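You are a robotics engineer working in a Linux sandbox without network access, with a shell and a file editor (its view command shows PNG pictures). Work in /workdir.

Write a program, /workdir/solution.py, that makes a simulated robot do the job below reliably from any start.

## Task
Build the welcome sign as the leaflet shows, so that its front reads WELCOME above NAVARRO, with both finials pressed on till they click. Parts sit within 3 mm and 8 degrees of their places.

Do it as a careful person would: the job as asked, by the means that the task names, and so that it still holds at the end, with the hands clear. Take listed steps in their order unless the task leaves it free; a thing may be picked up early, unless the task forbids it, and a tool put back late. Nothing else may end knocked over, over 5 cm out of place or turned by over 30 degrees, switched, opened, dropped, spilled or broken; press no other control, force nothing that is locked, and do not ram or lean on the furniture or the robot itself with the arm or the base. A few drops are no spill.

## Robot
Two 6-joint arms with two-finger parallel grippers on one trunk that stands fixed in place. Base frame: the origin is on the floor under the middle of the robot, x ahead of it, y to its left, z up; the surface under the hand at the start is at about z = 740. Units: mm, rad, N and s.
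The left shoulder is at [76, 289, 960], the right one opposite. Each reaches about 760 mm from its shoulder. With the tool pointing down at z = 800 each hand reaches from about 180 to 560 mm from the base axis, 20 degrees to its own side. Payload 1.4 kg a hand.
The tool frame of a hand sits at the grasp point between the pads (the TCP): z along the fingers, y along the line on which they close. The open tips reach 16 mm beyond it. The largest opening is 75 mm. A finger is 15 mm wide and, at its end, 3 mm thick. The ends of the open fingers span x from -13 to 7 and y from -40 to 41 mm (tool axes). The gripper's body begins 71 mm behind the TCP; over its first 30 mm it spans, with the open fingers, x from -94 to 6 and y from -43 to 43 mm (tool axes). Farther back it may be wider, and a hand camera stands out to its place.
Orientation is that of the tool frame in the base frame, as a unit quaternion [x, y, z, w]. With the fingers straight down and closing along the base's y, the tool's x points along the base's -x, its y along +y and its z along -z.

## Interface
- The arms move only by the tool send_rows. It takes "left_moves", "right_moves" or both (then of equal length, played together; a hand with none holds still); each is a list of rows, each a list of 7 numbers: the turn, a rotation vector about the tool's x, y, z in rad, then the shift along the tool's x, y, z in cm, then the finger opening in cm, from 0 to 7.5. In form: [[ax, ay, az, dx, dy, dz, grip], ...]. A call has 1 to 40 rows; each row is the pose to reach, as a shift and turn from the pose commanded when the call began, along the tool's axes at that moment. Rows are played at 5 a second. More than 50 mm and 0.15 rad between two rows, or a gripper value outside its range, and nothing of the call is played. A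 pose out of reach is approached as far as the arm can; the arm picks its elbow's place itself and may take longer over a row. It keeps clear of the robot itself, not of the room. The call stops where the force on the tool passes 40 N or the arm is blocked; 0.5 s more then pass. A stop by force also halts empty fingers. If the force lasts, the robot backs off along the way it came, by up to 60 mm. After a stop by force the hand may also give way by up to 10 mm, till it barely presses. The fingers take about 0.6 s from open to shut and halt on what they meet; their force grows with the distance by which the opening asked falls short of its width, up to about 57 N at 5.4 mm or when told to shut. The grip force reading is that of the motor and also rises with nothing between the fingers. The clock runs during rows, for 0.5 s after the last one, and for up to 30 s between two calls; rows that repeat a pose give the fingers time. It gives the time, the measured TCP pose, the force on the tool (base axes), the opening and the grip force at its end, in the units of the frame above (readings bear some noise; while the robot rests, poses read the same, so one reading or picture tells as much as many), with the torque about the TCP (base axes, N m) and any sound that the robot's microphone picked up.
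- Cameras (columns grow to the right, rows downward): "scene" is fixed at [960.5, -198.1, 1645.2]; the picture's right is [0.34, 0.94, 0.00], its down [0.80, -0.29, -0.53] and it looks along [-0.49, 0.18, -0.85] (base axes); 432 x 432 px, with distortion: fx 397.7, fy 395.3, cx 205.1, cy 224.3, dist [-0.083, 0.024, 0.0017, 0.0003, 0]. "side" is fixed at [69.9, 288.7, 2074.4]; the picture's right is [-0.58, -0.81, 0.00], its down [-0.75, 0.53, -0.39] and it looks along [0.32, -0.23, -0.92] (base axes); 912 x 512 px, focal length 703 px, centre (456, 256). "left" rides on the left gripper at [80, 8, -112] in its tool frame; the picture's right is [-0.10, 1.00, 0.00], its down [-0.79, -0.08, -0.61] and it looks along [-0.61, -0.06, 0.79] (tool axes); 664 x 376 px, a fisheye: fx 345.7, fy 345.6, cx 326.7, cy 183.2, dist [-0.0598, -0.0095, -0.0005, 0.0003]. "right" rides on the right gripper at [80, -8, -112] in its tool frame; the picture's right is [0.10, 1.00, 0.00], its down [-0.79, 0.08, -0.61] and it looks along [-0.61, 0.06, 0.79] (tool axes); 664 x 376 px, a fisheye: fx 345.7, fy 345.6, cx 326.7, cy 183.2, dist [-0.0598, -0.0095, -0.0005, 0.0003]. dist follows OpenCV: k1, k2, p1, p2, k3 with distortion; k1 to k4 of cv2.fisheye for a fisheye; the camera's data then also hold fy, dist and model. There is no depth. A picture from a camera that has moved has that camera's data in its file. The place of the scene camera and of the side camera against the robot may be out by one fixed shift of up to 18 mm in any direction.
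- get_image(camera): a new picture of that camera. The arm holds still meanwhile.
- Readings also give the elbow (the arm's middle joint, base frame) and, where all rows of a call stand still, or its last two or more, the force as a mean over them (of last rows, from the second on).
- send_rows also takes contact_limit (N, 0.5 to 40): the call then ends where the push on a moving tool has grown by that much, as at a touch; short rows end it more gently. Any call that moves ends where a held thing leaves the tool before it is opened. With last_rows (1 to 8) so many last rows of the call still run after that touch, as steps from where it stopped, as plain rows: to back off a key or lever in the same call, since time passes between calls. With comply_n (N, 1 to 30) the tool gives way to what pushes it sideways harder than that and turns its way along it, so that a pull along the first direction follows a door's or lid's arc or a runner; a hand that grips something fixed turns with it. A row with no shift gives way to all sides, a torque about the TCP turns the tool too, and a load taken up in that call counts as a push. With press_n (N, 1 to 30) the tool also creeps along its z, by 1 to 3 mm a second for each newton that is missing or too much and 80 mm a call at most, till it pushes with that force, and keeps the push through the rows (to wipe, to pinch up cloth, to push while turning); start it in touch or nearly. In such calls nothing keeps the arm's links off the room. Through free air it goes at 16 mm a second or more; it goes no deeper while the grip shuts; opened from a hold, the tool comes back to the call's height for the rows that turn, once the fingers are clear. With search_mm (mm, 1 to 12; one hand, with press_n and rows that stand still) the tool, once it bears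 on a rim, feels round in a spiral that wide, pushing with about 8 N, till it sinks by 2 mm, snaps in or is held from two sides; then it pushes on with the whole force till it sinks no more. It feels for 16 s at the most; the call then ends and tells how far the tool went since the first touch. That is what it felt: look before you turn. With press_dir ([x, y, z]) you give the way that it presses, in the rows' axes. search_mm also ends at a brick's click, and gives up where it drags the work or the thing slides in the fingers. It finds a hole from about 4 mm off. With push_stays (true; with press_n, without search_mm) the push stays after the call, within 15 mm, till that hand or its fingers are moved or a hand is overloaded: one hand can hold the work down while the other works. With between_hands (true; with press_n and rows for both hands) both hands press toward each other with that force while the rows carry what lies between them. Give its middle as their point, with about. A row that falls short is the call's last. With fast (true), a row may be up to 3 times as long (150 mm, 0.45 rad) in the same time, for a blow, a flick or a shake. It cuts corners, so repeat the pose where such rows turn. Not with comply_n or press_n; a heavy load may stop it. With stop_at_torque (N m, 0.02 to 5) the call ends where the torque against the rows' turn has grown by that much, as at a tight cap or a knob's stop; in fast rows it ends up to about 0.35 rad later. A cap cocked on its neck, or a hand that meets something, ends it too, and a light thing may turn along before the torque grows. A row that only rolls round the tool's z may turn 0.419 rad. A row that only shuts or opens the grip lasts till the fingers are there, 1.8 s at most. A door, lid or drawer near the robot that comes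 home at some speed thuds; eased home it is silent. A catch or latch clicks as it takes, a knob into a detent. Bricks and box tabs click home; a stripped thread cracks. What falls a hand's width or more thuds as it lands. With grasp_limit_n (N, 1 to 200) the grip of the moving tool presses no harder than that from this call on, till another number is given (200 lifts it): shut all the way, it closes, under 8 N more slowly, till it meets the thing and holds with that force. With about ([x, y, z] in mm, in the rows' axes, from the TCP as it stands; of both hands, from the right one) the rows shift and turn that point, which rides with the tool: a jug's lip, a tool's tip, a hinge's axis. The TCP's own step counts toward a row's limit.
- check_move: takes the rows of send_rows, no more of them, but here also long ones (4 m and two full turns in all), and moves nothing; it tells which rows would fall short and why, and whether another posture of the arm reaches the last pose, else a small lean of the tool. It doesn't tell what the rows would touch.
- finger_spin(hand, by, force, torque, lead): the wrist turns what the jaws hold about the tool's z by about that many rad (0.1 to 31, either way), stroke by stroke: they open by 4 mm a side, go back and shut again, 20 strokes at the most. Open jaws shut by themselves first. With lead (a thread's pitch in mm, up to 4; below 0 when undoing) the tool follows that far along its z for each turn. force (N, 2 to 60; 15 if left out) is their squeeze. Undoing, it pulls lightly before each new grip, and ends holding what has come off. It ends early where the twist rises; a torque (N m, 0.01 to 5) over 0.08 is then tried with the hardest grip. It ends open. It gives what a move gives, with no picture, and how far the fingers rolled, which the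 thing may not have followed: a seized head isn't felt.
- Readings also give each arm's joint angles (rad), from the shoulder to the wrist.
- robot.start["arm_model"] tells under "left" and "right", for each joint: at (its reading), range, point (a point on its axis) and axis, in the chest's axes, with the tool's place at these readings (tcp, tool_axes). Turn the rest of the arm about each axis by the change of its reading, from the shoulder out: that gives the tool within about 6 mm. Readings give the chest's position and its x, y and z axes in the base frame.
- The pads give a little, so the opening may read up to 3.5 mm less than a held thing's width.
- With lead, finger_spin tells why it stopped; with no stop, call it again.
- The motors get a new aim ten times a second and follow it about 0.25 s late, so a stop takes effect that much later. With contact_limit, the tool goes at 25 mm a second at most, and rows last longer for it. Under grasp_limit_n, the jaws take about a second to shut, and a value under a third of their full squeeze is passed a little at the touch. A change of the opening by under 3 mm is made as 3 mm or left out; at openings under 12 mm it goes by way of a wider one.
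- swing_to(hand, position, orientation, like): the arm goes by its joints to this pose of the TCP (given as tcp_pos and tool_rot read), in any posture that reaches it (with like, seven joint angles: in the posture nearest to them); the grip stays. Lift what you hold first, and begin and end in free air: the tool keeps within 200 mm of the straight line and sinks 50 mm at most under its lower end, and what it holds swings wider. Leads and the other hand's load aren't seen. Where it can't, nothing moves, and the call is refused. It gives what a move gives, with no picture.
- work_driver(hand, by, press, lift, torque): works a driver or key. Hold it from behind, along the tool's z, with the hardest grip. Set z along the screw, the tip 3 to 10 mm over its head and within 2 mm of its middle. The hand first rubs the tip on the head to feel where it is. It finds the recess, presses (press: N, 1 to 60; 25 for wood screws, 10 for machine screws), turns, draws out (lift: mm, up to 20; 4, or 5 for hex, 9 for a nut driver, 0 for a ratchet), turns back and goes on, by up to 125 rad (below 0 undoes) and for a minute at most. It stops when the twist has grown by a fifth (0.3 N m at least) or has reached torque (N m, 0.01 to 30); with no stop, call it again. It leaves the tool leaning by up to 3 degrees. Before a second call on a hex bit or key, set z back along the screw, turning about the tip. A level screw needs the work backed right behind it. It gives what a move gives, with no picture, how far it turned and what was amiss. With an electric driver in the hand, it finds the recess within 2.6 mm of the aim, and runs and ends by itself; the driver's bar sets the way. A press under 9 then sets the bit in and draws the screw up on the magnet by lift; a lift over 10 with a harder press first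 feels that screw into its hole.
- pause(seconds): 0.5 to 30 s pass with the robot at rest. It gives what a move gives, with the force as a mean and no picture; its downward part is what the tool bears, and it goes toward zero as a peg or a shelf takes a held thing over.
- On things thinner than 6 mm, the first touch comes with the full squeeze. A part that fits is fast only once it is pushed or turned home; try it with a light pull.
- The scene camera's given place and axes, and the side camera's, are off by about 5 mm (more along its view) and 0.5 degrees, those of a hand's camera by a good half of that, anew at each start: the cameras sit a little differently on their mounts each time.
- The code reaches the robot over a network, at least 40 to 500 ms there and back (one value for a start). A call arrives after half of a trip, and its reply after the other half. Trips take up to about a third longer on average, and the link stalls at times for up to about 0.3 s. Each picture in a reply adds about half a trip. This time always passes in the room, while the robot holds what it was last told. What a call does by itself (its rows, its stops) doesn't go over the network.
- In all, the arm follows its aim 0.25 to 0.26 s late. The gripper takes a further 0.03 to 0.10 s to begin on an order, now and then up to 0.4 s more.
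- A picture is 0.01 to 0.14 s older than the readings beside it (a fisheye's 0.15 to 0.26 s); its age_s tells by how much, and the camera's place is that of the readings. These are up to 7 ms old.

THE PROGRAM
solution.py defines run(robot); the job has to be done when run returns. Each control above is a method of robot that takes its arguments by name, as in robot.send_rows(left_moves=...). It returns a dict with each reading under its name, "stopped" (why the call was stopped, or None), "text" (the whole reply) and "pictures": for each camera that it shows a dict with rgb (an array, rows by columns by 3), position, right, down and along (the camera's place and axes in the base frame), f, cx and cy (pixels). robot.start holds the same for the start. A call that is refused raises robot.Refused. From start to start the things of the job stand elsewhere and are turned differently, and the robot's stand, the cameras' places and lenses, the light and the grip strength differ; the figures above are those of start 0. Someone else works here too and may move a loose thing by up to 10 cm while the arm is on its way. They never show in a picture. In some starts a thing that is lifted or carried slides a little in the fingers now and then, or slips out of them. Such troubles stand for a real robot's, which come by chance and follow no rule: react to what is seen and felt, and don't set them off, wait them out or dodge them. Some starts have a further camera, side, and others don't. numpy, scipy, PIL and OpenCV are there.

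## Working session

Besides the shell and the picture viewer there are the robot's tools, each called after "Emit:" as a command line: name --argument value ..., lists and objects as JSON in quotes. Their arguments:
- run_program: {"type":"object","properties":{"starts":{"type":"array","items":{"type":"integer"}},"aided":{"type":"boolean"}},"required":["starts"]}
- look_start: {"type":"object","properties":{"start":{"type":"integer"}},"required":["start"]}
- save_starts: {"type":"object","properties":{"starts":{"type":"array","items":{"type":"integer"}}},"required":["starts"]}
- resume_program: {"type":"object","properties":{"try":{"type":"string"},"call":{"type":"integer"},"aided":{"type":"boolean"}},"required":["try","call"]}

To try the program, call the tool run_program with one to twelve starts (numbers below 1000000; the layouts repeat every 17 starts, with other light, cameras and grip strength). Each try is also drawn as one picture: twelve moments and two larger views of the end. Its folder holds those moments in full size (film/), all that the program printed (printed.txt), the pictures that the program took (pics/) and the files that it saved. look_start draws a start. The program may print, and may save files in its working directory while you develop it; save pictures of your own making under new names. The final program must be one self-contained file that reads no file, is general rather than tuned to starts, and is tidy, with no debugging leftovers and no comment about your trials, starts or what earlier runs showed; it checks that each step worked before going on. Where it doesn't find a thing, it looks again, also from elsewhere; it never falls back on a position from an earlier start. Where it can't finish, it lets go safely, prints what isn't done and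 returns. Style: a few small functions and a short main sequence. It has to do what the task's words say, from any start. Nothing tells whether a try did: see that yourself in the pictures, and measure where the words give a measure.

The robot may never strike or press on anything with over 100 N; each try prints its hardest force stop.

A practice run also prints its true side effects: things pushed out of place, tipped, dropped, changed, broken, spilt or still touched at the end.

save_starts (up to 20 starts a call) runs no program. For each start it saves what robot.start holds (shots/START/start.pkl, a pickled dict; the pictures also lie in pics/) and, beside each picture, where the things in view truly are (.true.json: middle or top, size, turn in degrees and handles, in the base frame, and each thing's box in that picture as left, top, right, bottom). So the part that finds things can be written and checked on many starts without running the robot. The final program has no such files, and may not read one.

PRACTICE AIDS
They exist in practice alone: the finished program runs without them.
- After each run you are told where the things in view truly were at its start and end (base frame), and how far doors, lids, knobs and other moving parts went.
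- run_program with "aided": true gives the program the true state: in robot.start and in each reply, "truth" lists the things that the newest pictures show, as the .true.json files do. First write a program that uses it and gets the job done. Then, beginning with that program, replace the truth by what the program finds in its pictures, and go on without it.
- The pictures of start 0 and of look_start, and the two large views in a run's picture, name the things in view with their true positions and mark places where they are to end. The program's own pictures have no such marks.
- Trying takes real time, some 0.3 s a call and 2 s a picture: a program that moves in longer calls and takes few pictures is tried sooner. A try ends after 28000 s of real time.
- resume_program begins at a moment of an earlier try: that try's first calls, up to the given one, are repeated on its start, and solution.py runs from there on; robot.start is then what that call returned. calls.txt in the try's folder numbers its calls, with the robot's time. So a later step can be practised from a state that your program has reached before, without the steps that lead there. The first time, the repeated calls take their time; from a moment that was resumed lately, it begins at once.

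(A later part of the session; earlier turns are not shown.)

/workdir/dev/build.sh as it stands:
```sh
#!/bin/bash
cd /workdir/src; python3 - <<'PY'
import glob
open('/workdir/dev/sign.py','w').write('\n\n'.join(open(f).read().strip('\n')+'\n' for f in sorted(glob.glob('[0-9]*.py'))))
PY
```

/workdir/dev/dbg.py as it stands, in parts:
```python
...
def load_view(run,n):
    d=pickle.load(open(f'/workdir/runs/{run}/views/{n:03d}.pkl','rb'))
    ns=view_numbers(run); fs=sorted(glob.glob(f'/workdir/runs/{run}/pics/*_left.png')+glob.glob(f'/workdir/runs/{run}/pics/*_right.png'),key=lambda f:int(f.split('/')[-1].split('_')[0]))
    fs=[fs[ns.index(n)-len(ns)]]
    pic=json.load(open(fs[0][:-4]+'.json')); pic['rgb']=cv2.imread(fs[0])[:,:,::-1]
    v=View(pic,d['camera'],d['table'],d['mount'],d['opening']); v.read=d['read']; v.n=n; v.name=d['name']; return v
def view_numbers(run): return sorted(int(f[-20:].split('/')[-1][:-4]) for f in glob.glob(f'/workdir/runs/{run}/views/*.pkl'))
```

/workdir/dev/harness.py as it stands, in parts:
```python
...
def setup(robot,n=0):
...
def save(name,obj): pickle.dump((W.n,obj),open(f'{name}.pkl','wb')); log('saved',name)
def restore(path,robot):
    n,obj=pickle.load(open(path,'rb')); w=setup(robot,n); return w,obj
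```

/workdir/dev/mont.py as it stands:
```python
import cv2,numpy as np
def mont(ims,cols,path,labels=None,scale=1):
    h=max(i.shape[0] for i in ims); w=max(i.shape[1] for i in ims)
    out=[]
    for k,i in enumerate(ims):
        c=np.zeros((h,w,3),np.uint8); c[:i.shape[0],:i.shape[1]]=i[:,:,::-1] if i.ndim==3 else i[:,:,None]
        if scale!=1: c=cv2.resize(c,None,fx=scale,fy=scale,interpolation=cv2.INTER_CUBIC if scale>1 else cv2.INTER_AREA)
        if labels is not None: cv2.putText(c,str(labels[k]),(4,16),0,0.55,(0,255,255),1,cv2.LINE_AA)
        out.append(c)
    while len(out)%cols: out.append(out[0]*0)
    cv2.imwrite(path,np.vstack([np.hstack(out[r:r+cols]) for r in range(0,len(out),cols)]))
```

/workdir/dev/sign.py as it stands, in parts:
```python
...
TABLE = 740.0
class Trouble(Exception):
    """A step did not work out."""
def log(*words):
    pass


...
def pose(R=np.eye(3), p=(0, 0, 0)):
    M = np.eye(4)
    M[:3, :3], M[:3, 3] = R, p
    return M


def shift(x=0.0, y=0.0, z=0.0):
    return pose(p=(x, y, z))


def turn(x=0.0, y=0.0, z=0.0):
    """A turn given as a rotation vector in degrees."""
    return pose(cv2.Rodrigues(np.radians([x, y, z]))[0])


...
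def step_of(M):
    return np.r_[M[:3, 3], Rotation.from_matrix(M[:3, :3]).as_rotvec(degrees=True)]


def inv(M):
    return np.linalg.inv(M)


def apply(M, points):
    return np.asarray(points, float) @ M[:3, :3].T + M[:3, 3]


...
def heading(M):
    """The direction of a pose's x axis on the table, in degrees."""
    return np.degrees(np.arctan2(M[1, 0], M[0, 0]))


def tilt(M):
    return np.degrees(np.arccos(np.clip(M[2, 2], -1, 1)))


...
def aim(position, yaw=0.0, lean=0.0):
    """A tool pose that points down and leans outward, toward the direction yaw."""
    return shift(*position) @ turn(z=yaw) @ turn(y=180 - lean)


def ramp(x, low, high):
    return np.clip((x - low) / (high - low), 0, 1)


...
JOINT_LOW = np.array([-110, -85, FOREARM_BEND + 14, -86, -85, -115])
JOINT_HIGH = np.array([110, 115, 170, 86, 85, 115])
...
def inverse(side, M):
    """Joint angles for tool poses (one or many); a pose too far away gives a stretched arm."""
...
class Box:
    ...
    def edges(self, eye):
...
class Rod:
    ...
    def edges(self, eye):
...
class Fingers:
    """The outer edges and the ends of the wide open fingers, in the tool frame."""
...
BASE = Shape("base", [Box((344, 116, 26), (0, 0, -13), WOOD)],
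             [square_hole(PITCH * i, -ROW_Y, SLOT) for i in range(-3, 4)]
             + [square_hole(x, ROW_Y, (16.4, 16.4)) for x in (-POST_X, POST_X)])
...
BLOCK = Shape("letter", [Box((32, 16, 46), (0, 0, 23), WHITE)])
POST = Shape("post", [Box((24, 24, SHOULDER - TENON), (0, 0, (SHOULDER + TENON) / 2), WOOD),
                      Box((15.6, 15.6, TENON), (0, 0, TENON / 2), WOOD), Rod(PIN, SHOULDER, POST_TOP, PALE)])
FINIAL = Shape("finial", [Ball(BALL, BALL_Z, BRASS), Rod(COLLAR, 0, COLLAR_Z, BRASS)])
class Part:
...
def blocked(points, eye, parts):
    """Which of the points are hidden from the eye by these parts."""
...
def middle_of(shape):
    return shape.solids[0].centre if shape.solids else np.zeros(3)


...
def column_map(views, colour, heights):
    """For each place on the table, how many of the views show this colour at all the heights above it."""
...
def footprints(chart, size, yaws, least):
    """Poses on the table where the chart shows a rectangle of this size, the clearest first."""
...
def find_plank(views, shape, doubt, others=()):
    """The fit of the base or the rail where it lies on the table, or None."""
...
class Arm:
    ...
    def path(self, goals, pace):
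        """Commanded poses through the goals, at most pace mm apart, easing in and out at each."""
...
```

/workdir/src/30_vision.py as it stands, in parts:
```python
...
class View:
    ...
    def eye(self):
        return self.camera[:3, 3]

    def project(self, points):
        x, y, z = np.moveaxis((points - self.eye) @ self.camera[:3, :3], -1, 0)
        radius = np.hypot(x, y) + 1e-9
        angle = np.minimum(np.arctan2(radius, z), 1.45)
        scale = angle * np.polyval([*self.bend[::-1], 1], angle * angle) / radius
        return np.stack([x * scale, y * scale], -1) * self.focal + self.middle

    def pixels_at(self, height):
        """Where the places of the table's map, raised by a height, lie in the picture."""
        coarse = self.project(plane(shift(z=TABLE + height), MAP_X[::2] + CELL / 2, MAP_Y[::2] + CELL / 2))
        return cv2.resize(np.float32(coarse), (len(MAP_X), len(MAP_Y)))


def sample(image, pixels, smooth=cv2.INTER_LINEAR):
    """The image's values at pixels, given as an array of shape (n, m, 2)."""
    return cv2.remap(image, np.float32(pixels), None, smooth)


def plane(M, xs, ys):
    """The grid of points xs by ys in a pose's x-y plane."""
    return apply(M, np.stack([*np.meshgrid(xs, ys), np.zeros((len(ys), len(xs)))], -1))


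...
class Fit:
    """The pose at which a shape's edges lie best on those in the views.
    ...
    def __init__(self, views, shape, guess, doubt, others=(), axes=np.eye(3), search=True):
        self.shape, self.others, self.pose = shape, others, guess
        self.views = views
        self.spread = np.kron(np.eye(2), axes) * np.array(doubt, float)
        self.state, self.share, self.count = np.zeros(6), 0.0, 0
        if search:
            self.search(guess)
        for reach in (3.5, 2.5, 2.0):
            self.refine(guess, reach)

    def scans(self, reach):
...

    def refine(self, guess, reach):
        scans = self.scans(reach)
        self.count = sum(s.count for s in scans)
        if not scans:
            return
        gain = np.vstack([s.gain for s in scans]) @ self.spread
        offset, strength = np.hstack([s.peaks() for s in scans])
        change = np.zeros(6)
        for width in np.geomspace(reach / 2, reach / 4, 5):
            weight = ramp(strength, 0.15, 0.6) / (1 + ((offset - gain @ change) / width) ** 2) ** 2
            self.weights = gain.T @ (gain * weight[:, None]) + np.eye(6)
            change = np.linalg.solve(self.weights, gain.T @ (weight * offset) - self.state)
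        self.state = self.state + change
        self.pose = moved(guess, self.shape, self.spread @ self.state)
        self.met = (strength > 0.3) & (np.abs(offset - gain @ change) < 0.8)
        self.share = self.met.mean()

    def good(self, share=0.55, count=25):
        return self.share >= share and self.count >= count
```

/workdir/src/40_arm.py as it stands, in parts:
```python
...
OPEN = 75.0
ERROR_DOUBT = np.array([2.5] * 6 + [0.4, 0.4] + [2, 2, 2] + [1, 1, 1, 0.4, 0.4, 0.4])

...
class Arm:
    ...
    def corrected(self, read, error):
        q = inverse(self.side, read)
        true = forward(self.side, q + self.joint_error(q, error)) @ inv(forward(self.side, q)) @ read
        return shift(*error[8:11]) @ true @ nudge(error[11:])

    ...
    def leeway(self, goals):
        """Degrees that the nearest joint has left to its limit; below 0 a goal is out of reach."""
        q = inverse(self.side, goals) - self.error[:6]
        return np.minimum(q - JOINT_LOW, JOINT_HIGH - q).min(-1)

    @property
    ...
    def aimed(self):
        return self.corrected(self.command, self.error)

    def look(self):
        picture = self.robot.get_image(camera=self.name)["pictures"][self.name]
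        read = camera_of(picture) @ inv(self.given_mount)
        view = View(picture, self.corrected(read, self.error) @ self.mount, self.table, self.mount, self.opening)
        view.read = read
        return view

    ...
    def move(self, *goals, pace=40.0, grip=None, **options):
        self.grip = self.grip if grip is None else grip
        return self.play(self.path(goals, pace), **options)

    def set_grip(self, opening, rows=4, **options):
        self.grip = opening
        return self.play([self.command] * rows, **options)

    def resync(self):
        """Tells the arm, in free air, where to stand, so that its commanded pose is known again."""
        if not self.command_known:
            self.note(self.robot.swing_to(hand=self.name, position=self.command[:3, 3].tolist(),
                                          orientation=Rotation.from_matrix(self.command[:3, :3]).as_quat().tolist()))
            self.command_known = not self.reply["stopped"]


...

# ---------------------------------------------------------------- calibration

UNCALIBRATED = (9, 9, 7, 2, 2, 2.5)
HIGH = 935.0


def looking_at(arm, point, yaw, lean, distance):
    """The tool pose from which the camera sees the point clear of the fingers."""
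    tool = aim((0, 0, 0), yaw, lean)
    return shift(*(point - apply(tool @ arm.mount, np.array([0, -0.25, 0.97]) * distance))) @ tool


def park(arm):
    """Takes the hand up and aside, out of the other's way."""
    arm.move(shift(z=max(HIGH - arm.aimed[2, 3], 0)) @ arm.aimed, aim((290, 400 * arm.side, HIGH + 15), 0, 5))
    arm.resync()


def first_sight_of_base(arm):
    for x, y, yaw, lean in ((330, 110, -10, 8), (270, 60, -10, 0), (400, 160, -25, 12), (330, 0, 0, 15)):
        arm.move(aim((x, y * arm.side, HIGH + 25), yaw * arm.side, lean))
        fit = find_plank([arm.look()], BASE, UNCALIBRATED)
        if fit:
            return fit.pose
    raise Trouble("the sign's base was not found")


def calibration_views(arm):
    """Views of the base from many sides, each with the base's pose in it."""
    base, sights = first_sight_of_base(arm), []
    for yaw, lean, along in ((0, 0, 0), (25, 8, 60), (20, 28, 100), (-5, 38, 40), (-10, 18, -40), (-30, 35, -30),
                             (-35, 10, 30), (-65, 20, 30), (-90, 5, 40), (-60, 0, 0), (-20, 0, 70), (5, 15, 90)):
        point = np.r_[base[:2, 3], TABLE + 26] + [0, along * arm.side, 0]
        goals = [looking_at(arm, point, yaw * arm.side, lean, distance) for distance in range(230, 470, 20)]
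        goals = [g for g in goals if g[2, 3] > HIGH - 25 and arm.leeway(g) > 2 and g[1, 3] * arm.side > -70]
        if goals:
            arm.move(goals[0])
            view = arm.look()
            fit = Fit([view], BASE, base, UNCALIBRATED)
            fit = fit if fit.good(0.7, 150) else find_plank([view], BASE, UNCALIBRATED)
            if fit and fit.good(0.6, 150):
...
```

View /workdir/tmp/a.png

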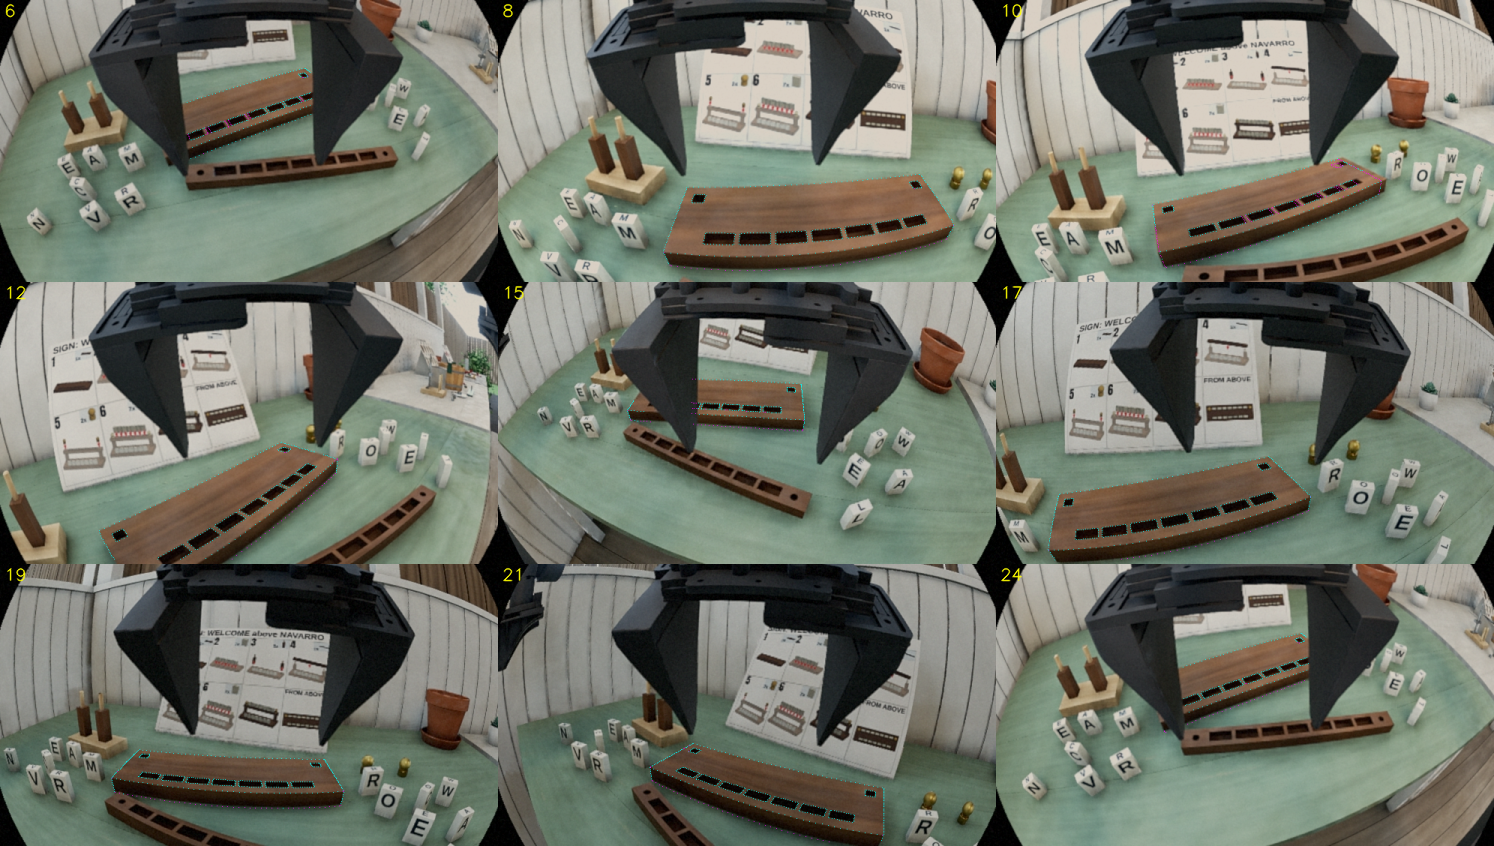

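```bash
cd /workdir; python3 - <<'E'
s=open('src/40_arm.py').read()
s=s.replace("ERROR_DOUBT = np.array([2.5] * 6 + [0.4, 0.4] + [2, 2, 2] + [1, 1, 1, 0.4, 0.4, 0.4])","ERROR_DOUBT = np.array([0.7, 1, 1.5, 2.5, 2, 2] + [0.4, 0.4] + [10, 6, 4] + [1, 1, 1, 0.4, 0.4, 0.4])")
a=s.index("# ---------------------------------------------------------------- calibration")
open('src/40_arm.py','w').write(s[:a].rstrip()+'\n')
open('src/45_calibrate.py','w').write('''# ---------------------------------------------------------------- calibration

UNCALIBRATED = (10, 9, 9, 2.2, 2.2, 2.5)
HIGH = 935.0


def looking_at(arm, point, yaw, lean, distance):
    """The tool pose from which the camera sees the point clear of the fingers."""
    tool = aim((0, 0, 0), yaw, lean)
    return shift(*(point - apply(tool @ arm.mount, np.array([0, -0.25, 0.97]) * distance))) @ tool


def park(arm):
    """Takes the hand up and aside, out of the other's way."""
    arm.move(shift(z=max(HIGH - arm.aimed[2, 3], 0)) @ arm.aimed, aim((290, 400 * arm.side, HIGH + 15), 0, 5))
    arm.resync()


def first_sight_of_base(arm):
    for x, y, yaw, lean in ((440, 120, -10, 22), (330, 80, -10, 8), (400, 160, -25, 12), (330, 0, 0, 15)):
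        arm.move(aim((x, y * arm.side, HIGH + 25), yaw * arm.side, lean))
        view = arm.look()
        fit = find_plank([view], BASE, UNCALIBRATED)
        if fit:
            return view, fit.pose
    raise Trouble("the sign's base was not found")


def varied_outlooks(arm, view, base, count):
    """Tool poses that show the whole base, in postures as unlike as can be, in a handy order."""
    outline = apply(base, BASE.edges(np.array([0, 0, 200]))[::4, :3])
    goals = []
    for yaw, lean, along, across, far in np.random.default_rng(0).uniform((-75, -5, -80, -50, 200), (35, 45, 80, 50, 390), (900, 5)):
        goal = looking_at(arm, apply(base, [along, across, 0]), yaw * arm.side, lean, far)
        if goal[2, 3] > HIGH - 20 and goal[1, 3] * arm.side > -60 and goal[0, 3] < base[0, 3] + 40 and arm.leeway(goal) > 4:
            if view.shows(apply(view.tool @ inv(goal), outline)).mean() > 0.88:
                goals.append(goal)
    angles = inverse(arm.side, np.array([view.tool] + goals))
    apart = np.linalg.norm(angles[:, None] - angles, axis=-1)
    chosen, tour = [0], [0]
    for _ in goals[:count]:
        chosen.append(apart[chosen].min(0).argmax())
    while len(tour) < len(chosen):
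        tour.append(min(set(chosen) - set(tour), key=lambda i: apart[tour[-1], i]))
    return [goals[i - 1] for i in tour[1:]]


def calibration_views(arm):
    """Views of the base from many sides, each with the base's pose in it."""
    view, base = first_sight_of_base(arm)
    sights = []
    for goal in varied_outlooks(arm, view, base, 10):
        arm.move(goal)
        view = arm.look()
        fit = Fit([view], BASE, base, UNCALIBRATED)
        fit = fit if fit.good(0.78, 200) else find_plank([view], BASE, UNCALIBRATED)
        if fit and fit.good(0.7, 200):
            sights.append((view, base := fit.pose))
    park(arm)
    return sights


def calibrate_mount(arm, views):
    """Finds where the camera sits against the fingers."""
    fits = [(view, Fit([view], Fingers(), view.tool, (4, 4, 4, 0, 0, 0))) for view in views]
    shifts = [(inv(view.tool) @ fit.pose)[:3, 3] for view, fit in fits if fit.good(0.6)]
    if shifts:
        arm.mount = shift(*-np.median(shifts, axis=0)) @ arm.mount


def calibrate(arms):
    """Finds the errors of both arms' joints and returns the pose of the base."""
    for _ in range(3):
        sights = [calibration_views(arm) for arm in arms]
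        if min(map(len, sights)) < 5:
            continue
        for arm, seen in zip(arms, sights):
            calibrate_mount(arm, [view for view, _ in seen])
        first = sights[0][0][1]
        doubt = np.r_[ERROR_DOUBT, ERROR_DOUBT]

        def base_at(x):
            return shift(x[-3], x[-2], TABLE + 26) @ turn(z=x[-1])

        def misfits(x):
            return np.array([step_of(inv(base_at(x) @ inv(base) @ view.camera @ inv(arm.mount)) @ arm.corrected(view.read, error))
                             for arm, seen, error in zip(arms, sights, np.split(x[:-3], 2)) for view, base in seen])

        x = np.r_[0 * doubt, first[:2, 3], heading(first)]
        for loss in ("linear", "soft_l1"):
            x = least_squares(lambda x: np.r_[(misfits(x) / [1, 1, 1, 0.2, 0.2, 0.2]).ravel(), x[:-3] / doubt],
                              x, loss=loss, f_scale=1.5, diff_step=None, x_scale=np.r_[doubt, 3, 3, 1], max_nfev=8).x
        log("calibration", len(sights[0]), len(sights[1]), np.median(np.abs(misfits(x)), 0), np.abs(misfits(x)).max(0), x[:6], x[17:23])
        if np.percentile(np.linalg.norm(misfits(x)[:, :3], axis=1), 80) < 3:
            arms[0].error, arms[1].error = np.split(x[:-3], 2)
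            return base_at(x)
    raise Trouble("the arms could not be calibrated on the sign's base")
''')
s=open('src/30_vision.py').read()
s=s.replace('''    def pixels_at(self''','''    def shows(self, points):
        """Which of the points lie in the picture and clear of the gripper."""
        return sample(self.clear, self.project(np.reshape(points, (1, -1, 3))))[0] > 0.99

    def pixels_at(self''')
s=s.replace('''        for reach in (3.5, 2.5, 2.0):
            self.refine(guess, reach)
''','''        for _ in range(5):
            if self.refine(guess, 3.5) < 0.5:
                break
        self.refine(guess, 2.0)
''')
s=s.replace('''    def refine(self, guess, reach):
        scans = self.scans(reach)
        self.count = sum(s.count for s in scans)
        if not scans:
            return
''','''    def refine(self, guess, reach):
        """Moves the edges onto the nearest ones seen; returns how many pixels they went."""
        scans = self.scans(reach)
        self.count = sum(s.count for s in scans)
        if not scans:
            return 0
''')
s=s.replace('''        self.share = self.met.mean()
''','''        self.share = self.met.mean()
        return np.abs(gain @ change).max()
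''')
open('src/30_vision.py','w').write(s)
E
cat > src/33_read.py <<'E'
# ---------------------------------------------------------------- reading a block's letter

GLYPHS = {  # width and height in mm, and strokes as x-y digit pairs on a grid from 0 to 8
    "A": (19, 22, "004880 2262"), "C": (19, 21, "827150301203051638587786"), "E": (16, 21, "80000888 0474"),
    "L": (15, 21, "080080"), "M": (18, 18, "0008418880"), "N": (16, 22, "00088088"),
    "O": (18, 19, "3050718385775838170503113050"), "R": (17, 22, "00086887856303 4380"),
    "V": (19, 22, "084088"), "W": (20, 16, "0820476088")}
FACES = ((shift(0, -8, 29) @ turn(x=90), 1.0), (shift(0, 0, 46), 0.43))
FLIPS = (np.eye(4), turn(z=180), shift(z=46) @ turn(x=180), shift(z=46) @ turn(y=180))


def glyph(letter, size):
    """The letter as a dark-on-white picture of 27 by 29 pixels of a millimetre."""
    width, height, strokes = GLYPHS[letter]
    picture = np.full((29 * 4, 27 * 4), 255, np.uint8)
    for stroke in strokes.split():
        points = (np.array(list(stroke), float).reshape(-1, 2) / 8 - 0.5) * [width, -height] * size
        cv2.polylines(picture, [np.int32(points * 4 + [54, 58])], False, 0, 14, cv2.LINE_AA)
    return cv2.GaussianBlur(np.float32(cv2.resize(picture, (27, 29), interpolation=cv2.INTER_AREA)), (0, 0), 1.0)


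TEMPLATES = {letter: [glyph(letter, size) for size in (0.92, 1.0, 1.08)] for letter in GLYPHS}


def letter_scores(view, where, others=()):
    """How well each letter matches the front and top of a block at this pose; above 0 speaks for it."""
    scores = np.zeros(len(GLYPHS))
    for face, scale in FACES:
        grid = plane(where @ face, np.arange(-15, 16) * scale, np.arange(16, -17, -1) * scale)
        pixels = view.project(grid)
        detail = np.cross(pixels[16, 17] - pixels[16, 16], pixels[15, 16] - pixels[16, 16]) * -1
        inner = grid[5:-5:2, 5:-5:2].reshape(-1, 3)
        seen = (view.shows(inner) & ~blocked(inner, view.eye, others)).mean()
        if detail > 0.1 and seen > 0.9:
            picture = sample(view.image[..., 1], pixels, cv2.INTER_CUBIC)
            picture = np.minimum(picture / (cv2.blur(cv2.dilate(picture, np.ones((7, 7))), (7, 7)) + 0.02), 0.92)
            match = [max(cv2.matchTemplate(picture, t, cv2.TM_CCOEFF_NORMED).max() for t in sizes) for sizes in TEMPLATES.values()]
            scores += (np.array(match) * ramp(picture[5:-5, 5:-5].std(), 0.02, 0.05) - 0.5) * min(detail, 1)
    return scores
E
dev/build.sh; cd dev; cat > t7.py <<'E'
from dbg import *
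import warnings; warnings.simplefilter('ignore')
run='006_start11'
ns=view_numbers(run)
vs=[load_view(run,n) for n in ns if n>42]
chart=column_map(vs,WHITE,[10,25,40])
green=column_map(vs,GREEN,[0])
chart*=cv2.blur(green,(45,45))>0.4
spots=footprints(chart,(34,20),np.arange(-180,0,10),0.4); print(len(spots))
ims=[];L=list(GLYPHS)
for s in spots[:20]:
    near=sorted([v for v in vs if v.shows(apply(s,[[0,0,5],[0,0,46]])).all()],key=lambda v:np.linalg.norm(v.eye-s[:3,3]))[:4]
    out=[]
    for v in near:
        f=Fit([v],BLOCK,s,(4,4,2,.5,.5,10))
        sc=letter_scores(v,f.pose); o=np.argsort(-sc)
        out.append(f'{f.share:.2f} {L[o[0]]}{sc[o[0]]:.2f} {L[o[1]]}{sc[o[1]]:.2f} f{max(letter_scores(v,f.pose@F).max() for F in FLIPS[1:]):.2f}')
    print(s[:2,3],' | '.join(out))
mont([np.uint8(TEMPLATES[l][1]) for l in GLYPHS],10,'/workdir/tmp/a.png',scale=3)
E
python3 t7.py
```

```text
57
[802. 600.] 0.51 A0.00 C0.00 f0.00 | 0.34 A0.00 C0.00 f0.00 | 0.58 A0.00 C0.00 f0.00
[352. 226.] 0.86 V0.26 W0.02 f0.07 | 0.94 V0.13 L-0.00 f0.06 | 0.87 V0.30 W0.01 f0.05 | 0.88 V0.23 W0.01 f0.04
[ 364. -472.] 0.86 L0.32 E0.11 f0.00 | 0.81 L0.13 E0.05 f0.00 | 0.77 L0.13 E0.05 f0.00 | 0.71 A0.00 C0.00 f0.00
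[824. 598.] 0.36 A0.00 C0.00 f0.00 | 0.56 A0.00 C0.00 f0.00 | 0.42 A0.00 C0.00 f0.00 | 0.29 A0.00 C0.00 f0.00
[350. 284.] 0.79 E0.29 L0.17 f0.01 | 0.81 E0.11 L0.10 f0.01 | 0.73 E0.24 L0.17 f0.01 | 0.70 E0.10 L0.04 f0.00
[190. 506.] 0.40 A-0.07 C-0.07 f0.00
[ 272. -308.] 0.83 E0.24 L0.17 f0.01 | 0.62 E0.21 L0.18 f0.02 | 0.62 E0.07 L0.04 f0.01 | 0.68 A0.00 C0.00 f0.00
[ 640. -350.] 0.22 N-0.34 V-0.34 f0.00 | 0.29 L-0.13 W-0.13 f0.00 | 0.33 A-0.22 C-0.22 f0.00 | 0.33 A0.00 C0.00 f0.00
[ 506. -372.] 0.93 W0.31 N0.03 f0.04 | 0.74 W0.12 A0.04 f0.03 | 0.72 W0.21 N0.05 f0.00 | 0.90 W0.09 A0.03 f0.01
[ 392. -418.] 0.72 A0.24 R-0.01 f0.10 | 0.76 A0.27 R0.01 f0.05 | 0.87 A0.26 R0.01 f0.04 | 0.71 A0.18 R0.01 f0.03
[ 568. -210.] 0.68 O0.34 C0.25 f0.08 | 0.70 O0.10 C0.08 f0.04 | 0.69 O0.25 C0.18 f0.03 | 0.64 O0.07 C0.06 f0.00
[748. 602.] 0.54 A0.00 C0.00 f0.00 | 0.44 A0.00 C0.00 f0.00 | 0.38 A0.00 C0.00 f0.02 | 0.54 A0.00 C0.00 f0.00
[398. 252.] 0.76 C0.16 O0.13 f0.09 | 0.91 C0.24 O0.19 f0.05 | 0.75 C0.15 O0.11 f0.04 | 0.66 C0.25 O0.20 f0.03
[ 410. -350.] 0.93 R0.29 N0.18 f0.06 | 0.77 R0.07 N0.04 f0.04 | 0.50 R0.02 M-0.00 f0.01 | 0.86 N0.01 R0.00 f0.00
[ 892. -362.] 0.65 A0.00 C0.00 f0.00 | 0.44 M-0.01 A-0.01 f0.01 | 0.23 A-0.05 C-0.05 f0.00 | 0.30 A0.00 C0.00 f0.00
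[484. 340.] 0.89 N0.30 M0.10 f0.07 | 0.88 N0.30 M0.12 f0.06 | 0.81 N0.18 M0.06 f0.00 | 0.77 N0.06 M0.02 f0.01
[572. 140.] 0.93 M0.33 N0.13 f0.02 | 0.84 M0.27 N0.12 f0.01 | 0.84 M0.13 N0.06 f0.00 | 0.89 M0.13 N0.06 f0.00
[704. 604.] 0.50 A0.00 C0.00 f0.00 | 0.60 A0.00 C0.00 f0.00 | 0.56 A0.00 C0.00 f0.00 | 0.51 A0.00 C0.00 f0.00
[190. 470.] 0.30 L-0.10 E-0.12 f0.00
[394. 122.] 0.80 A0.34 R-0.01 f0.09 | 0.90 A0.30 R-0.00 f0.06 | 0.63 A0.14 R0.01 f0.03 | 0.74 A0.00 C0.00 f0.00
```

View /workdir/tmp/a.png

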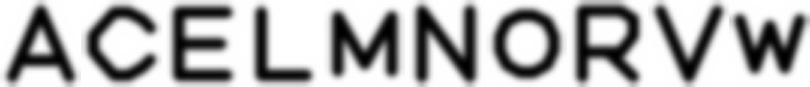

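```bash
cd /workdir; python3 - <<'E'
s=open('src/33_read.py').read()
s=s.replace("""        detail = np.cross(pixels[16, 17] - pixels[16, 16], pixels[15, 16] - pixels[16, 16]) * -1
""","""        detail = np.linalg.det([pixels[16, 17] - pixels[16, 16], pixels[17, 16] - pixels[16, 16]])
""")
s=s.replace('"827150301203051638587786"','"8271503011030517385877 7786"').replace('"3050718385775838170503113050"','"50718385775838170503113050"').replace('"8271503011030517385877 7786"','"827150301103051738587786"')
open('src/33_read.py','w').write(s)
s=open('src/35_find.py').read()
s+='''

def best_views(views, where, shape):
    """The views that show a part at this pose, the nearest first."""
    middle = apply(where, middle_of(shape))
    around = middle + np.vstack([np.eye(3), -np.eye(3)]) * 14
    return sorted((v for v in views if v.shows(around).all()), key=lambda v: np.linalg.norm(v.eye - middle))


def read_block(views, spot, others):
    """The letter block that stands or lies at this spot, if its letter can be read."""
    fits = [Fit([view], BLOCK, spot, (4, 4, 2, 0.5, 0.5, 10), others) for view in best_views(views, spot, BLOCK)[:4]]
    fits = sorted((f for f in fits if f.good()), key=lambda f: -f.share)
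    if fits:
        turns = [min(FLIPS, key=lambda flip: np.linalg.norm(step_of(inv(fits[0].pose) @ f.pose @ flip))) for f in fits]
        scores = np.array([sum(letter_scores(f.views[0], f.pose @ t @ flip, others) for f, t in zip(fits, turns)) for flip in FLIPS])
        flip, letter = np.unravel_index(scores.argmax(), scores.shape)
        if scores.max() > 0.15:
            return Part(BLOCK, fits[0].pose @ FLIPS[flip], list(GLYPHS)[letter])


def fit_somewhere(views, shape, spot, doubt, others):
    fits = [Fit([view], shape, spot, doubt, others) for view in best_views(views, spot, shape)[:3]]
    fits = [f for f in fits if f.good(0.6)]
    return Part(shape, max(fits, key=lambda f: f.share).pose) if fits else None


def apart(one, other):
    return np.linalg.norm(apply(one.pose, middle_of(one.shape)) - apply(other.pose, middle_of(other.shape)))


def find_small_parts(views, known):
    """The blocks, posts and finials in the views that are not among the known parts."""
    amid_table = cv2.blur(column_map(views, GREEN, [0]), (55, 55)) > 0.35
    found = []
    for shape, colour, heights, size, foot in ((BLOCK, WHITE, [10, 25, 40], (34, 20), 0), (FINIAL, BRASS, [8, 29], (22, 22), 0),
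                                               (POST, WOOD, [40, 60, 80], (26, 26), 9)):
        chart = column_map(views, colour, heights) * amid_table
        for spot in footprints(chart, size, np.arange(-180, 0, 10), 0.25)[:50]:
            spot, others = spot @ shift(z=foot), known + found
            if all(apart(Part(shape, spot), other) > 15 for other in others):
                part = read_block(views, spot, others) if shape is BLOCK else fit_somewhere(views, shape, spot, (6, 6, 2, 0.5, 0.5, 15), others)
                if part and all(apart(part, other) > 15 for other in others):
                    found.append(part)
    return found
'''
open('src/35_find.py','w').write(s)
E
dev/build.sh; cd dev; cat > t7.py <<'E'
from dbg import *
run='006_start11'
ns=view_numbers(run)
vs=[load_view(run,n) for n in ns if n>42]
t=time.time()
P=find_small_parts(vs,[]); print(time.time()-t)
for p in P: print(p,p.pose[:3,3],round(heading(p.pose)),round(tilt(p.pose),1))
E
python3 t7.py
```

```text
9.613835096359253
letter V [351.62 227.63 737.93] -100 0.2
letter L [ 361.25 -471.45  738.83] -109 0.2
letter E [348.38 286.27 738.52] -64 0.1
letter E [ 271.94 -308.67  738.81] -71 0.1
letter W [ 504.19 -373.13  738.81] -69 0.2
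letter A [ 396.71 -416.35  739.06] -120 0.2
letter O [ 564.93 -215.17  738.15] -114 0.1
letter C [397.91 251.83 738.24] -114 0.2
letter R [ 408.62 -351.81  739.15] -58 0.2
letter N [481.16 341.07 737.74] -81 0.2
letter M [572.55 142.33 737.32] -95 0.3
letter A [392.38 121.22 738.3 ] -119 0.2
letter R [443.83 123.79 739.56] -115 0.2
```

```bash
cd /workdir; cat > solution.py <<'E'
import sys; sys.path.insert(0,'/workdir/dev')
from harness import *
def outlook(arm, point):
    goals=[(abs(lean-22)+abs(yaw)/3+far/10,looking_at(arm,np.r_[point,TABLE+20],yaw*arm.side,lean,far)) for lean in range(6,50,4) for yaw in range(-40,41,10) for far in range(200,420,20)]
    goals=[(c,g) for c,g in goals if g[2,3]>HIGH-20 and arm.leeway(g)>4]
    return min(goals,key=lambda t:t[0])[1]
def run(robot):
    w=setup(robot); t=time.time()
    arms=[Arm(w,'left',1),Arm(w,'right',-1)]
    for a in arms: a.resync(); park(a)
    base=calibrate(arms); log('base',base,time.time()-t,[step_of(a.given_mount@inv(a.mount))[:3] for a in arms])
    save('cal',(arms,base))
    views=[]
    for a in arms:
        for x,y in ((-190,480),(-50,480),(90,440),(130,300),(90,170),(-50,300),(-190,300),(-120,130)):
            g=outlook(a,[base[0,3]+x,y*a.side]); a.move(g); views.append(a.look())
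        park(a)
    save('surv',(arms,base))
    for p in find_small_parts(views,[]): log(p,p.pose)
    log(time.time()-t)
E
```

```text
(no output)
```

Emit:
run_program --starts '[8,11]'

```text
start 8: the program ran to its end; ended at 129 s after 84 calls; force stops 0; side effects: none; picture: runs/007_start8/film.png
truly, at the start (base frame, mm): sign base middle [602.0, 49.0, 753.0], turned -80.0 degrees; sign post middle [642.0, 396.0, 808.0], turned -94.0 degrees; sign post middle [638.0, 326.0, 808.0], turned -94.0 degrees; letter rail middle [446.0, 10.0, 751.0], turned -100.0 degrees; letter block middle [571.0, -325.0, 763.0], turned -126.0 degrees; letter block middle [548.0, 403.0, 763.0], turned -79.0 degrees; letter block middle [406.0, -228.0, 763.0], turned -62.0 degrees; letter block middle [489.0, 360.0, 763.0], turned -107.0 degrees; letter block middle [553.0, -198.0, 763.0], turned -122.0 degrees; letter block middle [532.0, 266.0, 763.0], turned -79.0 degrees; letter block middle [485.0, -226.0, 763.0], turned -126.0 degrees; letter block middle [438.0, 464.0, 763.0], turned -59.0 degrees; letter block middle [476.0, -301.0, 763.0], turned -78.0 degrees; letter block middle [434.0, 331.0, 763.0], turned -64.0 degrees; letter block middle [552.0, 342.0, 763.0], turned -92.0 degrees; letter block middle [615.0, -184.0, 763.0], turned -80.0 degrees
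truly, at the end (base frame, mm): sign base middle [602.0, 49.0, 753.0], turned -80.0 degrees; sign post middle [642.0, 396.0, 808.0], turned -94.0 degrees; sign post middle [638.0, 326.0, 808.0], turned -94.0 degrees; letter rail middle [446.0, 10.0, 751.0], turned -100.0 degrees; letter block middle [571.0, -325.0, 763.0], turned -126.0 degrees; letter block middle [548.0, 403.0, 763.0], turned -79.0 degrees; letter block middle [406.0, -228.0, 763.0], turned -62.0 degrees; letter block middle [489.0, 360.0, 763.0], turned -107.0 degrees; letter block middle [553.0, -198.0, 763.0], turned -122.0 degrees; letter block middle [532.0, 266.0, 763.0], turned -79.0 degrees; letter block middle [485.0, -226.0, 763.0], turned -126.0 degrees; letter block middle [438.0, 464.0, 763.0], turned -59.0 degrees; letter block middle [476.0, -301.0, 763.0], turned -78.0 degrees; letter block middle [434.0, 331.0, 763.0], turned -64.0 degrees; letter block middle [552.0, 342.0, 763.0], turned -92.0 degrees; letter block middle [615.0, -184.0, 763.0], turned -80.0 degrees
[50 75s] calibration 10 10 [0.59 0.4  0.69 0.08 0.06 0.07] [1.61 1.45 9.28 0.35 0.92 0.61] [ 0.38  0.07 -0.21  3.35 -1.45  1.47] [ 0.04  0.01  0.   -1.57  0.67 -0.6 ]
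[50 75s] base [600.3  49.4 766. ]/-79.7/0.0 66.64 [array([-2.07, -0.33, -4.02]), array([-3.96, -2.46,  3.22])]
[50 75s] saved cal
[84 128s] saved surv
[84 128s] letter L [ 401.4 -229.8  737.5]/-64.6/0.2
[84 128s] letter O [ 552.6 -262.4  737.9]/-49.1/0.2
[84 128s] letter V [431.8 332.5 739.1]/-63.3/0.2
[84 128s] letter R [448.8 270.6 738.3]/-69.6/0.2
[84 128s] letter A [ 471.1 -302.7  737.4]/-80.0/0.2
[84 128s] letter E [ 477.9 -229.3  737.9]/-125.1/0.2
[84 128s] letter O [ 549.8 -197.3  738.9]/-121.9/0.1
[84 128s] letter M [531.4 268.1 737.3]/-76.8/0.2
[84 128s] letter C [487.  362.9 737.9]/-107.8/0.3
[84 128s] letter A [551.1 344.5 738.8]/-93.2/0.1
[84 128s] letter R [ 613.6 -183.7  738.6]/-80.8/0.3
[84 128s] letter W [ 565.  -326.5  737.3]/-125.0/0.2
[84 128s] letter N [431.2 465.  741.5]/-58.7/0.0
[84 128s] finial [ 689.4 -195.   739.8]/-149.9/0.0
[84 128s] 115.08

start 11: the program ran to its end; ended at 122 s after 84 calls; force stops 0; side effects: none; picture: runs/007_start11/film.png
truly, at the start (base frame, mm): sign base middle [474.0, -74.0, 753.0], turned -89.0 degrees; sign post middle [690.0, 257.0, 808.0], turned -101.0 degrees; sign post middle [676.0, 188.0, 808.0], turned -101.0 degrees; letter rail middle [331.0, -89.0, 751.0], turned -100.0 degrees; letter block middle [527.0, -355.0, 763.0], turned -67.0 degrees; letter block middle [347.0, 294.0, 763.0], turned -63.0 degrees; letter block middle [389.0, -457.0, 763.0], turned -109.0 degrees; letter block middle [396.0, 262.0, 763.0], turned -113.0 degrees; letter block middle [581.0, -193.0, 763.0], turned -110.0 degrees; letter block middle [571.0, 160.0, 763.0], turned -93.0 degrees; letter block middle [294.0, -297.0, 763.0], turned -68.0 degrees; letter block middle [475.0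, 355.0, 763.0], turned -79.0 degrees; letter block middle [416.0, -403.0, 763.0], turned -119.0 degrees; letter block middle [353.0, 235.0, 763.0], turned -98.0 degrees; letter block middle [396.0, 133.0, 763.0], turned -117.0 degrees; letter block middle [430.0, -337.0, 763.0], turned -56.0 degrees
truly, at the end (base frame, mm): sign base middle [474.0, -74.0, 753.0], turned -89.0 degrees; sign post middle [690.0, 257.0, 808.0], turned -101.0 degrees; sign post middle [676.0, 188.0, 808.0], turned -101.0 degrees; letter rail middle [331.0, -89.0, 751.0], turned -100.0 degrees; letter block middle [527.0, -355.0, 763.0], turned -67.0 degrees; letter block middle [347.0, 294.0, 763.0], turned -63.0 degrees; letter block middle [389.0, -457.0, 763.0], turned -109.0 degrees; letter block middle [396.0, 262.0, 763.0], turned -113.0 degrees; letter block middle [581.0, -193.0, 763.0], turned -110.0 degrees; letter block middle [571.0, 160.0, 763.0], turned -93.0 degrees; letter block middle [294.0, -297.0, 763.0], turned -68.0 degrees; letter block middle [475.0, 355.0, 763.0], turned -79.0 degrees; letter block middle [416.0, -403.0, 763.0], turned -119.0 degrees; letter block middle [353.0, 235.0, 763.0], turned -98.0 degrees; letter block middle [396.0, 133.0, 763.0], turned -117.0 degrees; letter block middle [430.0, -337.0, 763.0], turned -56.0 degrees
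[50 75s] calibration 10 10 [0.73 0.32 0.71 0.1  0.06 0.12] [2.34 1.76 4.52 0.46 0.31 0.29] [-0.1  -0.49  0.73 -2.02  0.59 -0.04] [-0.36  0.14  1.2   2.35  1.39  0.75]
[50 75s] base [470.5 -72.9 766. ]/-89.5/0.0 66.79 [array([ 1.84,  1.93, -2.37]), array([-4.1 , -0.95,  3.63])]
[50 75s] saved cal
[63] send_rows stopped=None {'left hand out of reach, approached as far as the arm can': "row 3 (row 3: the arm would meet the robot's body; short by 17.0 mm and 0.0 rad)"}
[80] send_rows stopped=None {'right hand out of reach, approached as far as the arm can': "row 3 (row 3: the arm would meet the robot's body; short by 17.0 mm and 0.0 rad)"}
[84 122s] saved surv
[84 122s] letter E [ 288.4 -299.4  738.2]/-67.4/0.3
[84 122s] letter V [345.4 238.6 737.4]/-97.6/0.2
[84 122s] letter E [339.5 297.7 738.5]/-62.5/0.1
[84 122s] letter O [ 577.  -192.7  741.9]/-91.0/0.1
[84 122s] letter L [ 379.9 -459.6  738.9]/-108.9/0.2
[84 122s] letter A [ 408.8 -405.8  740.2]/-115.6/0.1
[84 122s] letter R [ 419.7 -340.4  737.3]/-55.6/0.1
[84 122s] letter W [ 522.  -355.1  738.4]/-66.8/0.2
[84 122s] letter C [389.  265.4 738.4]/-111.4/0.1
[84 122s] letter A [386.5 136.6 738. ]/-116.1/0.1
[84 122s] letter O [ 521.7 -451.   737.8]/-96.1/0.3
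[84 122s] letter N [470.4 357.  737.2]/-79.0/0.3
[84 122s] post [673.7 259.5 752.5]/-100.3/0.0
[84 122s] post [638.3 264.4 749. ]/-99.4/0.3
[84 122s] 115.52
```

```bash
cd /workdir
cd dev; cat > t7.py <<'E'
from dbg import *
ims=[]
for run in ('007_start11','007_start8'):
    ns=view_numbers(run)
    vs=[load_view(run,n) for n in ns if n>50]
    print([ (v.n,v.tool[:3,3].round().tolist()) for v in vs if 58<v.n<66])
    g=column_map(vs,GREEN,[0])
    m=np.dstack([column_map(vs,WHITE,[10,25,40]),column_map(vs,BRASS,[8,29])+0.25*g,column_map(vs,WOOD,[40,60,80])])
    ims.append(np.uint8(np.clip(m,0,1)*255).transpose(1,0,2)[::-1,::-1])
mont(ims,2,'/workdir/tmp/a.png')
E
python3 t7.py
```

```text
[(60, [432.0, 177.0, 927.0]), (62, [294.0, 307.0, 929.0]), (64, [241.0, 308.0, 929.0])]
[(60, [578.0, 176.0, 917.0]), (62, [440.0, 305.0, 916.0]), (64, [302.0, 304.0, 917.0])]
```

View /workdir/tmp/a.png

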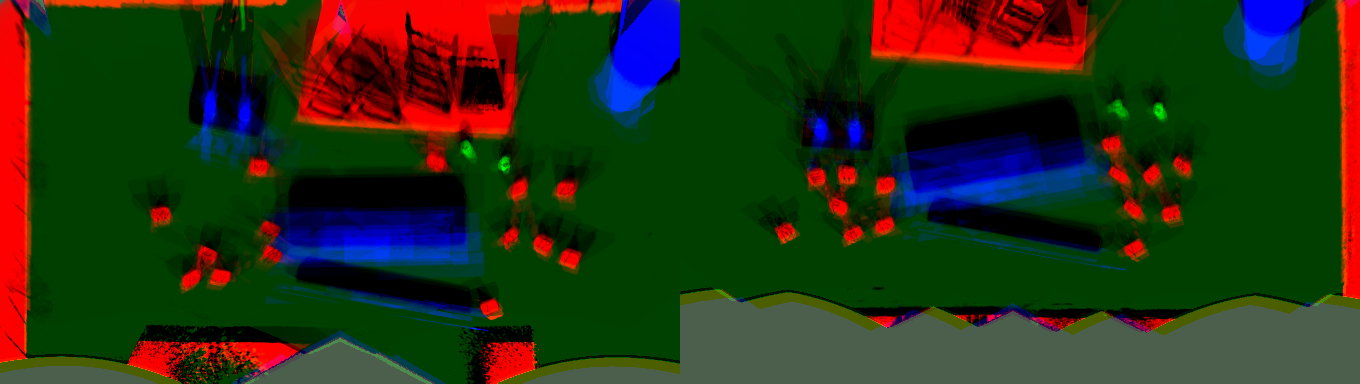

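```bash
cd /workdir; python3 - <<'E'
s=open('src/40_arm.py').read()
s=s.replace('''        return np.minimum(q - JOINT_LOW, JOINT_HIGH - q).min(-1)
''','''        camera_from_trunk = (goals @ self.mount)[..., 0, 3] - 150
        return np.minimum(np.minimum(q - JOINT_LOW, JOINT_HIGH - q).min(-1), camera_from_trunk / 3)
''')
open('src/40_arm.py','w').write(s)
E
dev/build.sh; cat > solution.py <<'E'
import sys; sys.path.insert(0,'/workdir/dev')
from harness import *
def grip_at(where,lean,roll=90): return where@turn(z=roll)@turn(y=180-lean)@shift(z=-9)
def settle(a,goal,n=2):
    a.move(goal)
    for i in range(n):
        e=step_of(goal@inv(a.tool)); d=goal[:3,3]-a.tool[:3,3]; log('  err',d,e[3:])
        if np.abs(d).max()<0.5: break
        a.move(shift(*d)@a.aimed)
    log('  end',goal[:3,3]-a.tool[:3,3])
def run(robot):
    w,(arms,base)=restore('/workdir/runs/007_start11/surv.pkl',robot)
    for a in arms: a.robot=w
    L,R=arms
    for p,yaw,lean in (((560,250,890),0,50),((575,290,860),-15,62),((570,150,880),12,55)):
        g=aim(p,yaw,lean); log(L.leeway(g)); L.move(g); L.look()
    L.move(aim((420,300,930),0,20))
    for p,yaw,lean in (((570,-300,850),8,30),((590,-310,835),0,40),((570,-250,850),0,42)):
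        g=aim(p,yaw,lean); log(R.leeway(g)); R.move(shift(z=60)@g,g); R.look()
    R.move(shift(z=80)@R.aimed); park(R)
    # stiffness
    g=aim((440,440,775),0,25); L.move(shift(z=100)@g,g,grip=0)
    for dz in (10,16,20,24,28,34,40,48,40,28,16,0):
        L.move(shift(z=-dz)@g); log(dz,L.tool[:3,3],L.force)
    L.move(shift(z=120)@g,grip=75)
    # drag
    G=grip_at(shift(0,-34,0),25)
    L.move(base@shift(z=140)@G,base@shift(z=30)@G,grip=62); v=L.look(); f=Fit([v],BASE,base,(4,4,3,.5,.5,1.5)); log(f.pose,f.share,f.count); base=f.pose
    settle(L,base@shift(z=12)@G); v=L.look(); f=Fit([v],BASE,base,(2,2,2,.5,.5,1)); log(f.pose,f.share,f.count); base=f.pose
    settle(L,base@shift(z=0)@G); L.look()
    L.set_grip(0); log(L.opening,L.force); L.look()
    g=L.aimed
    for dx in (5,10,20,30):
        L.move(shift(x=-dx)@g,pace=8); log(dx,L.tool,L.force); v=L.look(); f=Fit([v],BASE,shift(*(L.tool[:3,3]-g[:3,3]))@base,(4,4,2,.5,.5,2)); log(f.pose,f.share,f.count)
    L.set_grip(62); L.move(shift(z=100)@L.aimed)
E
```

```text
(no output)
```

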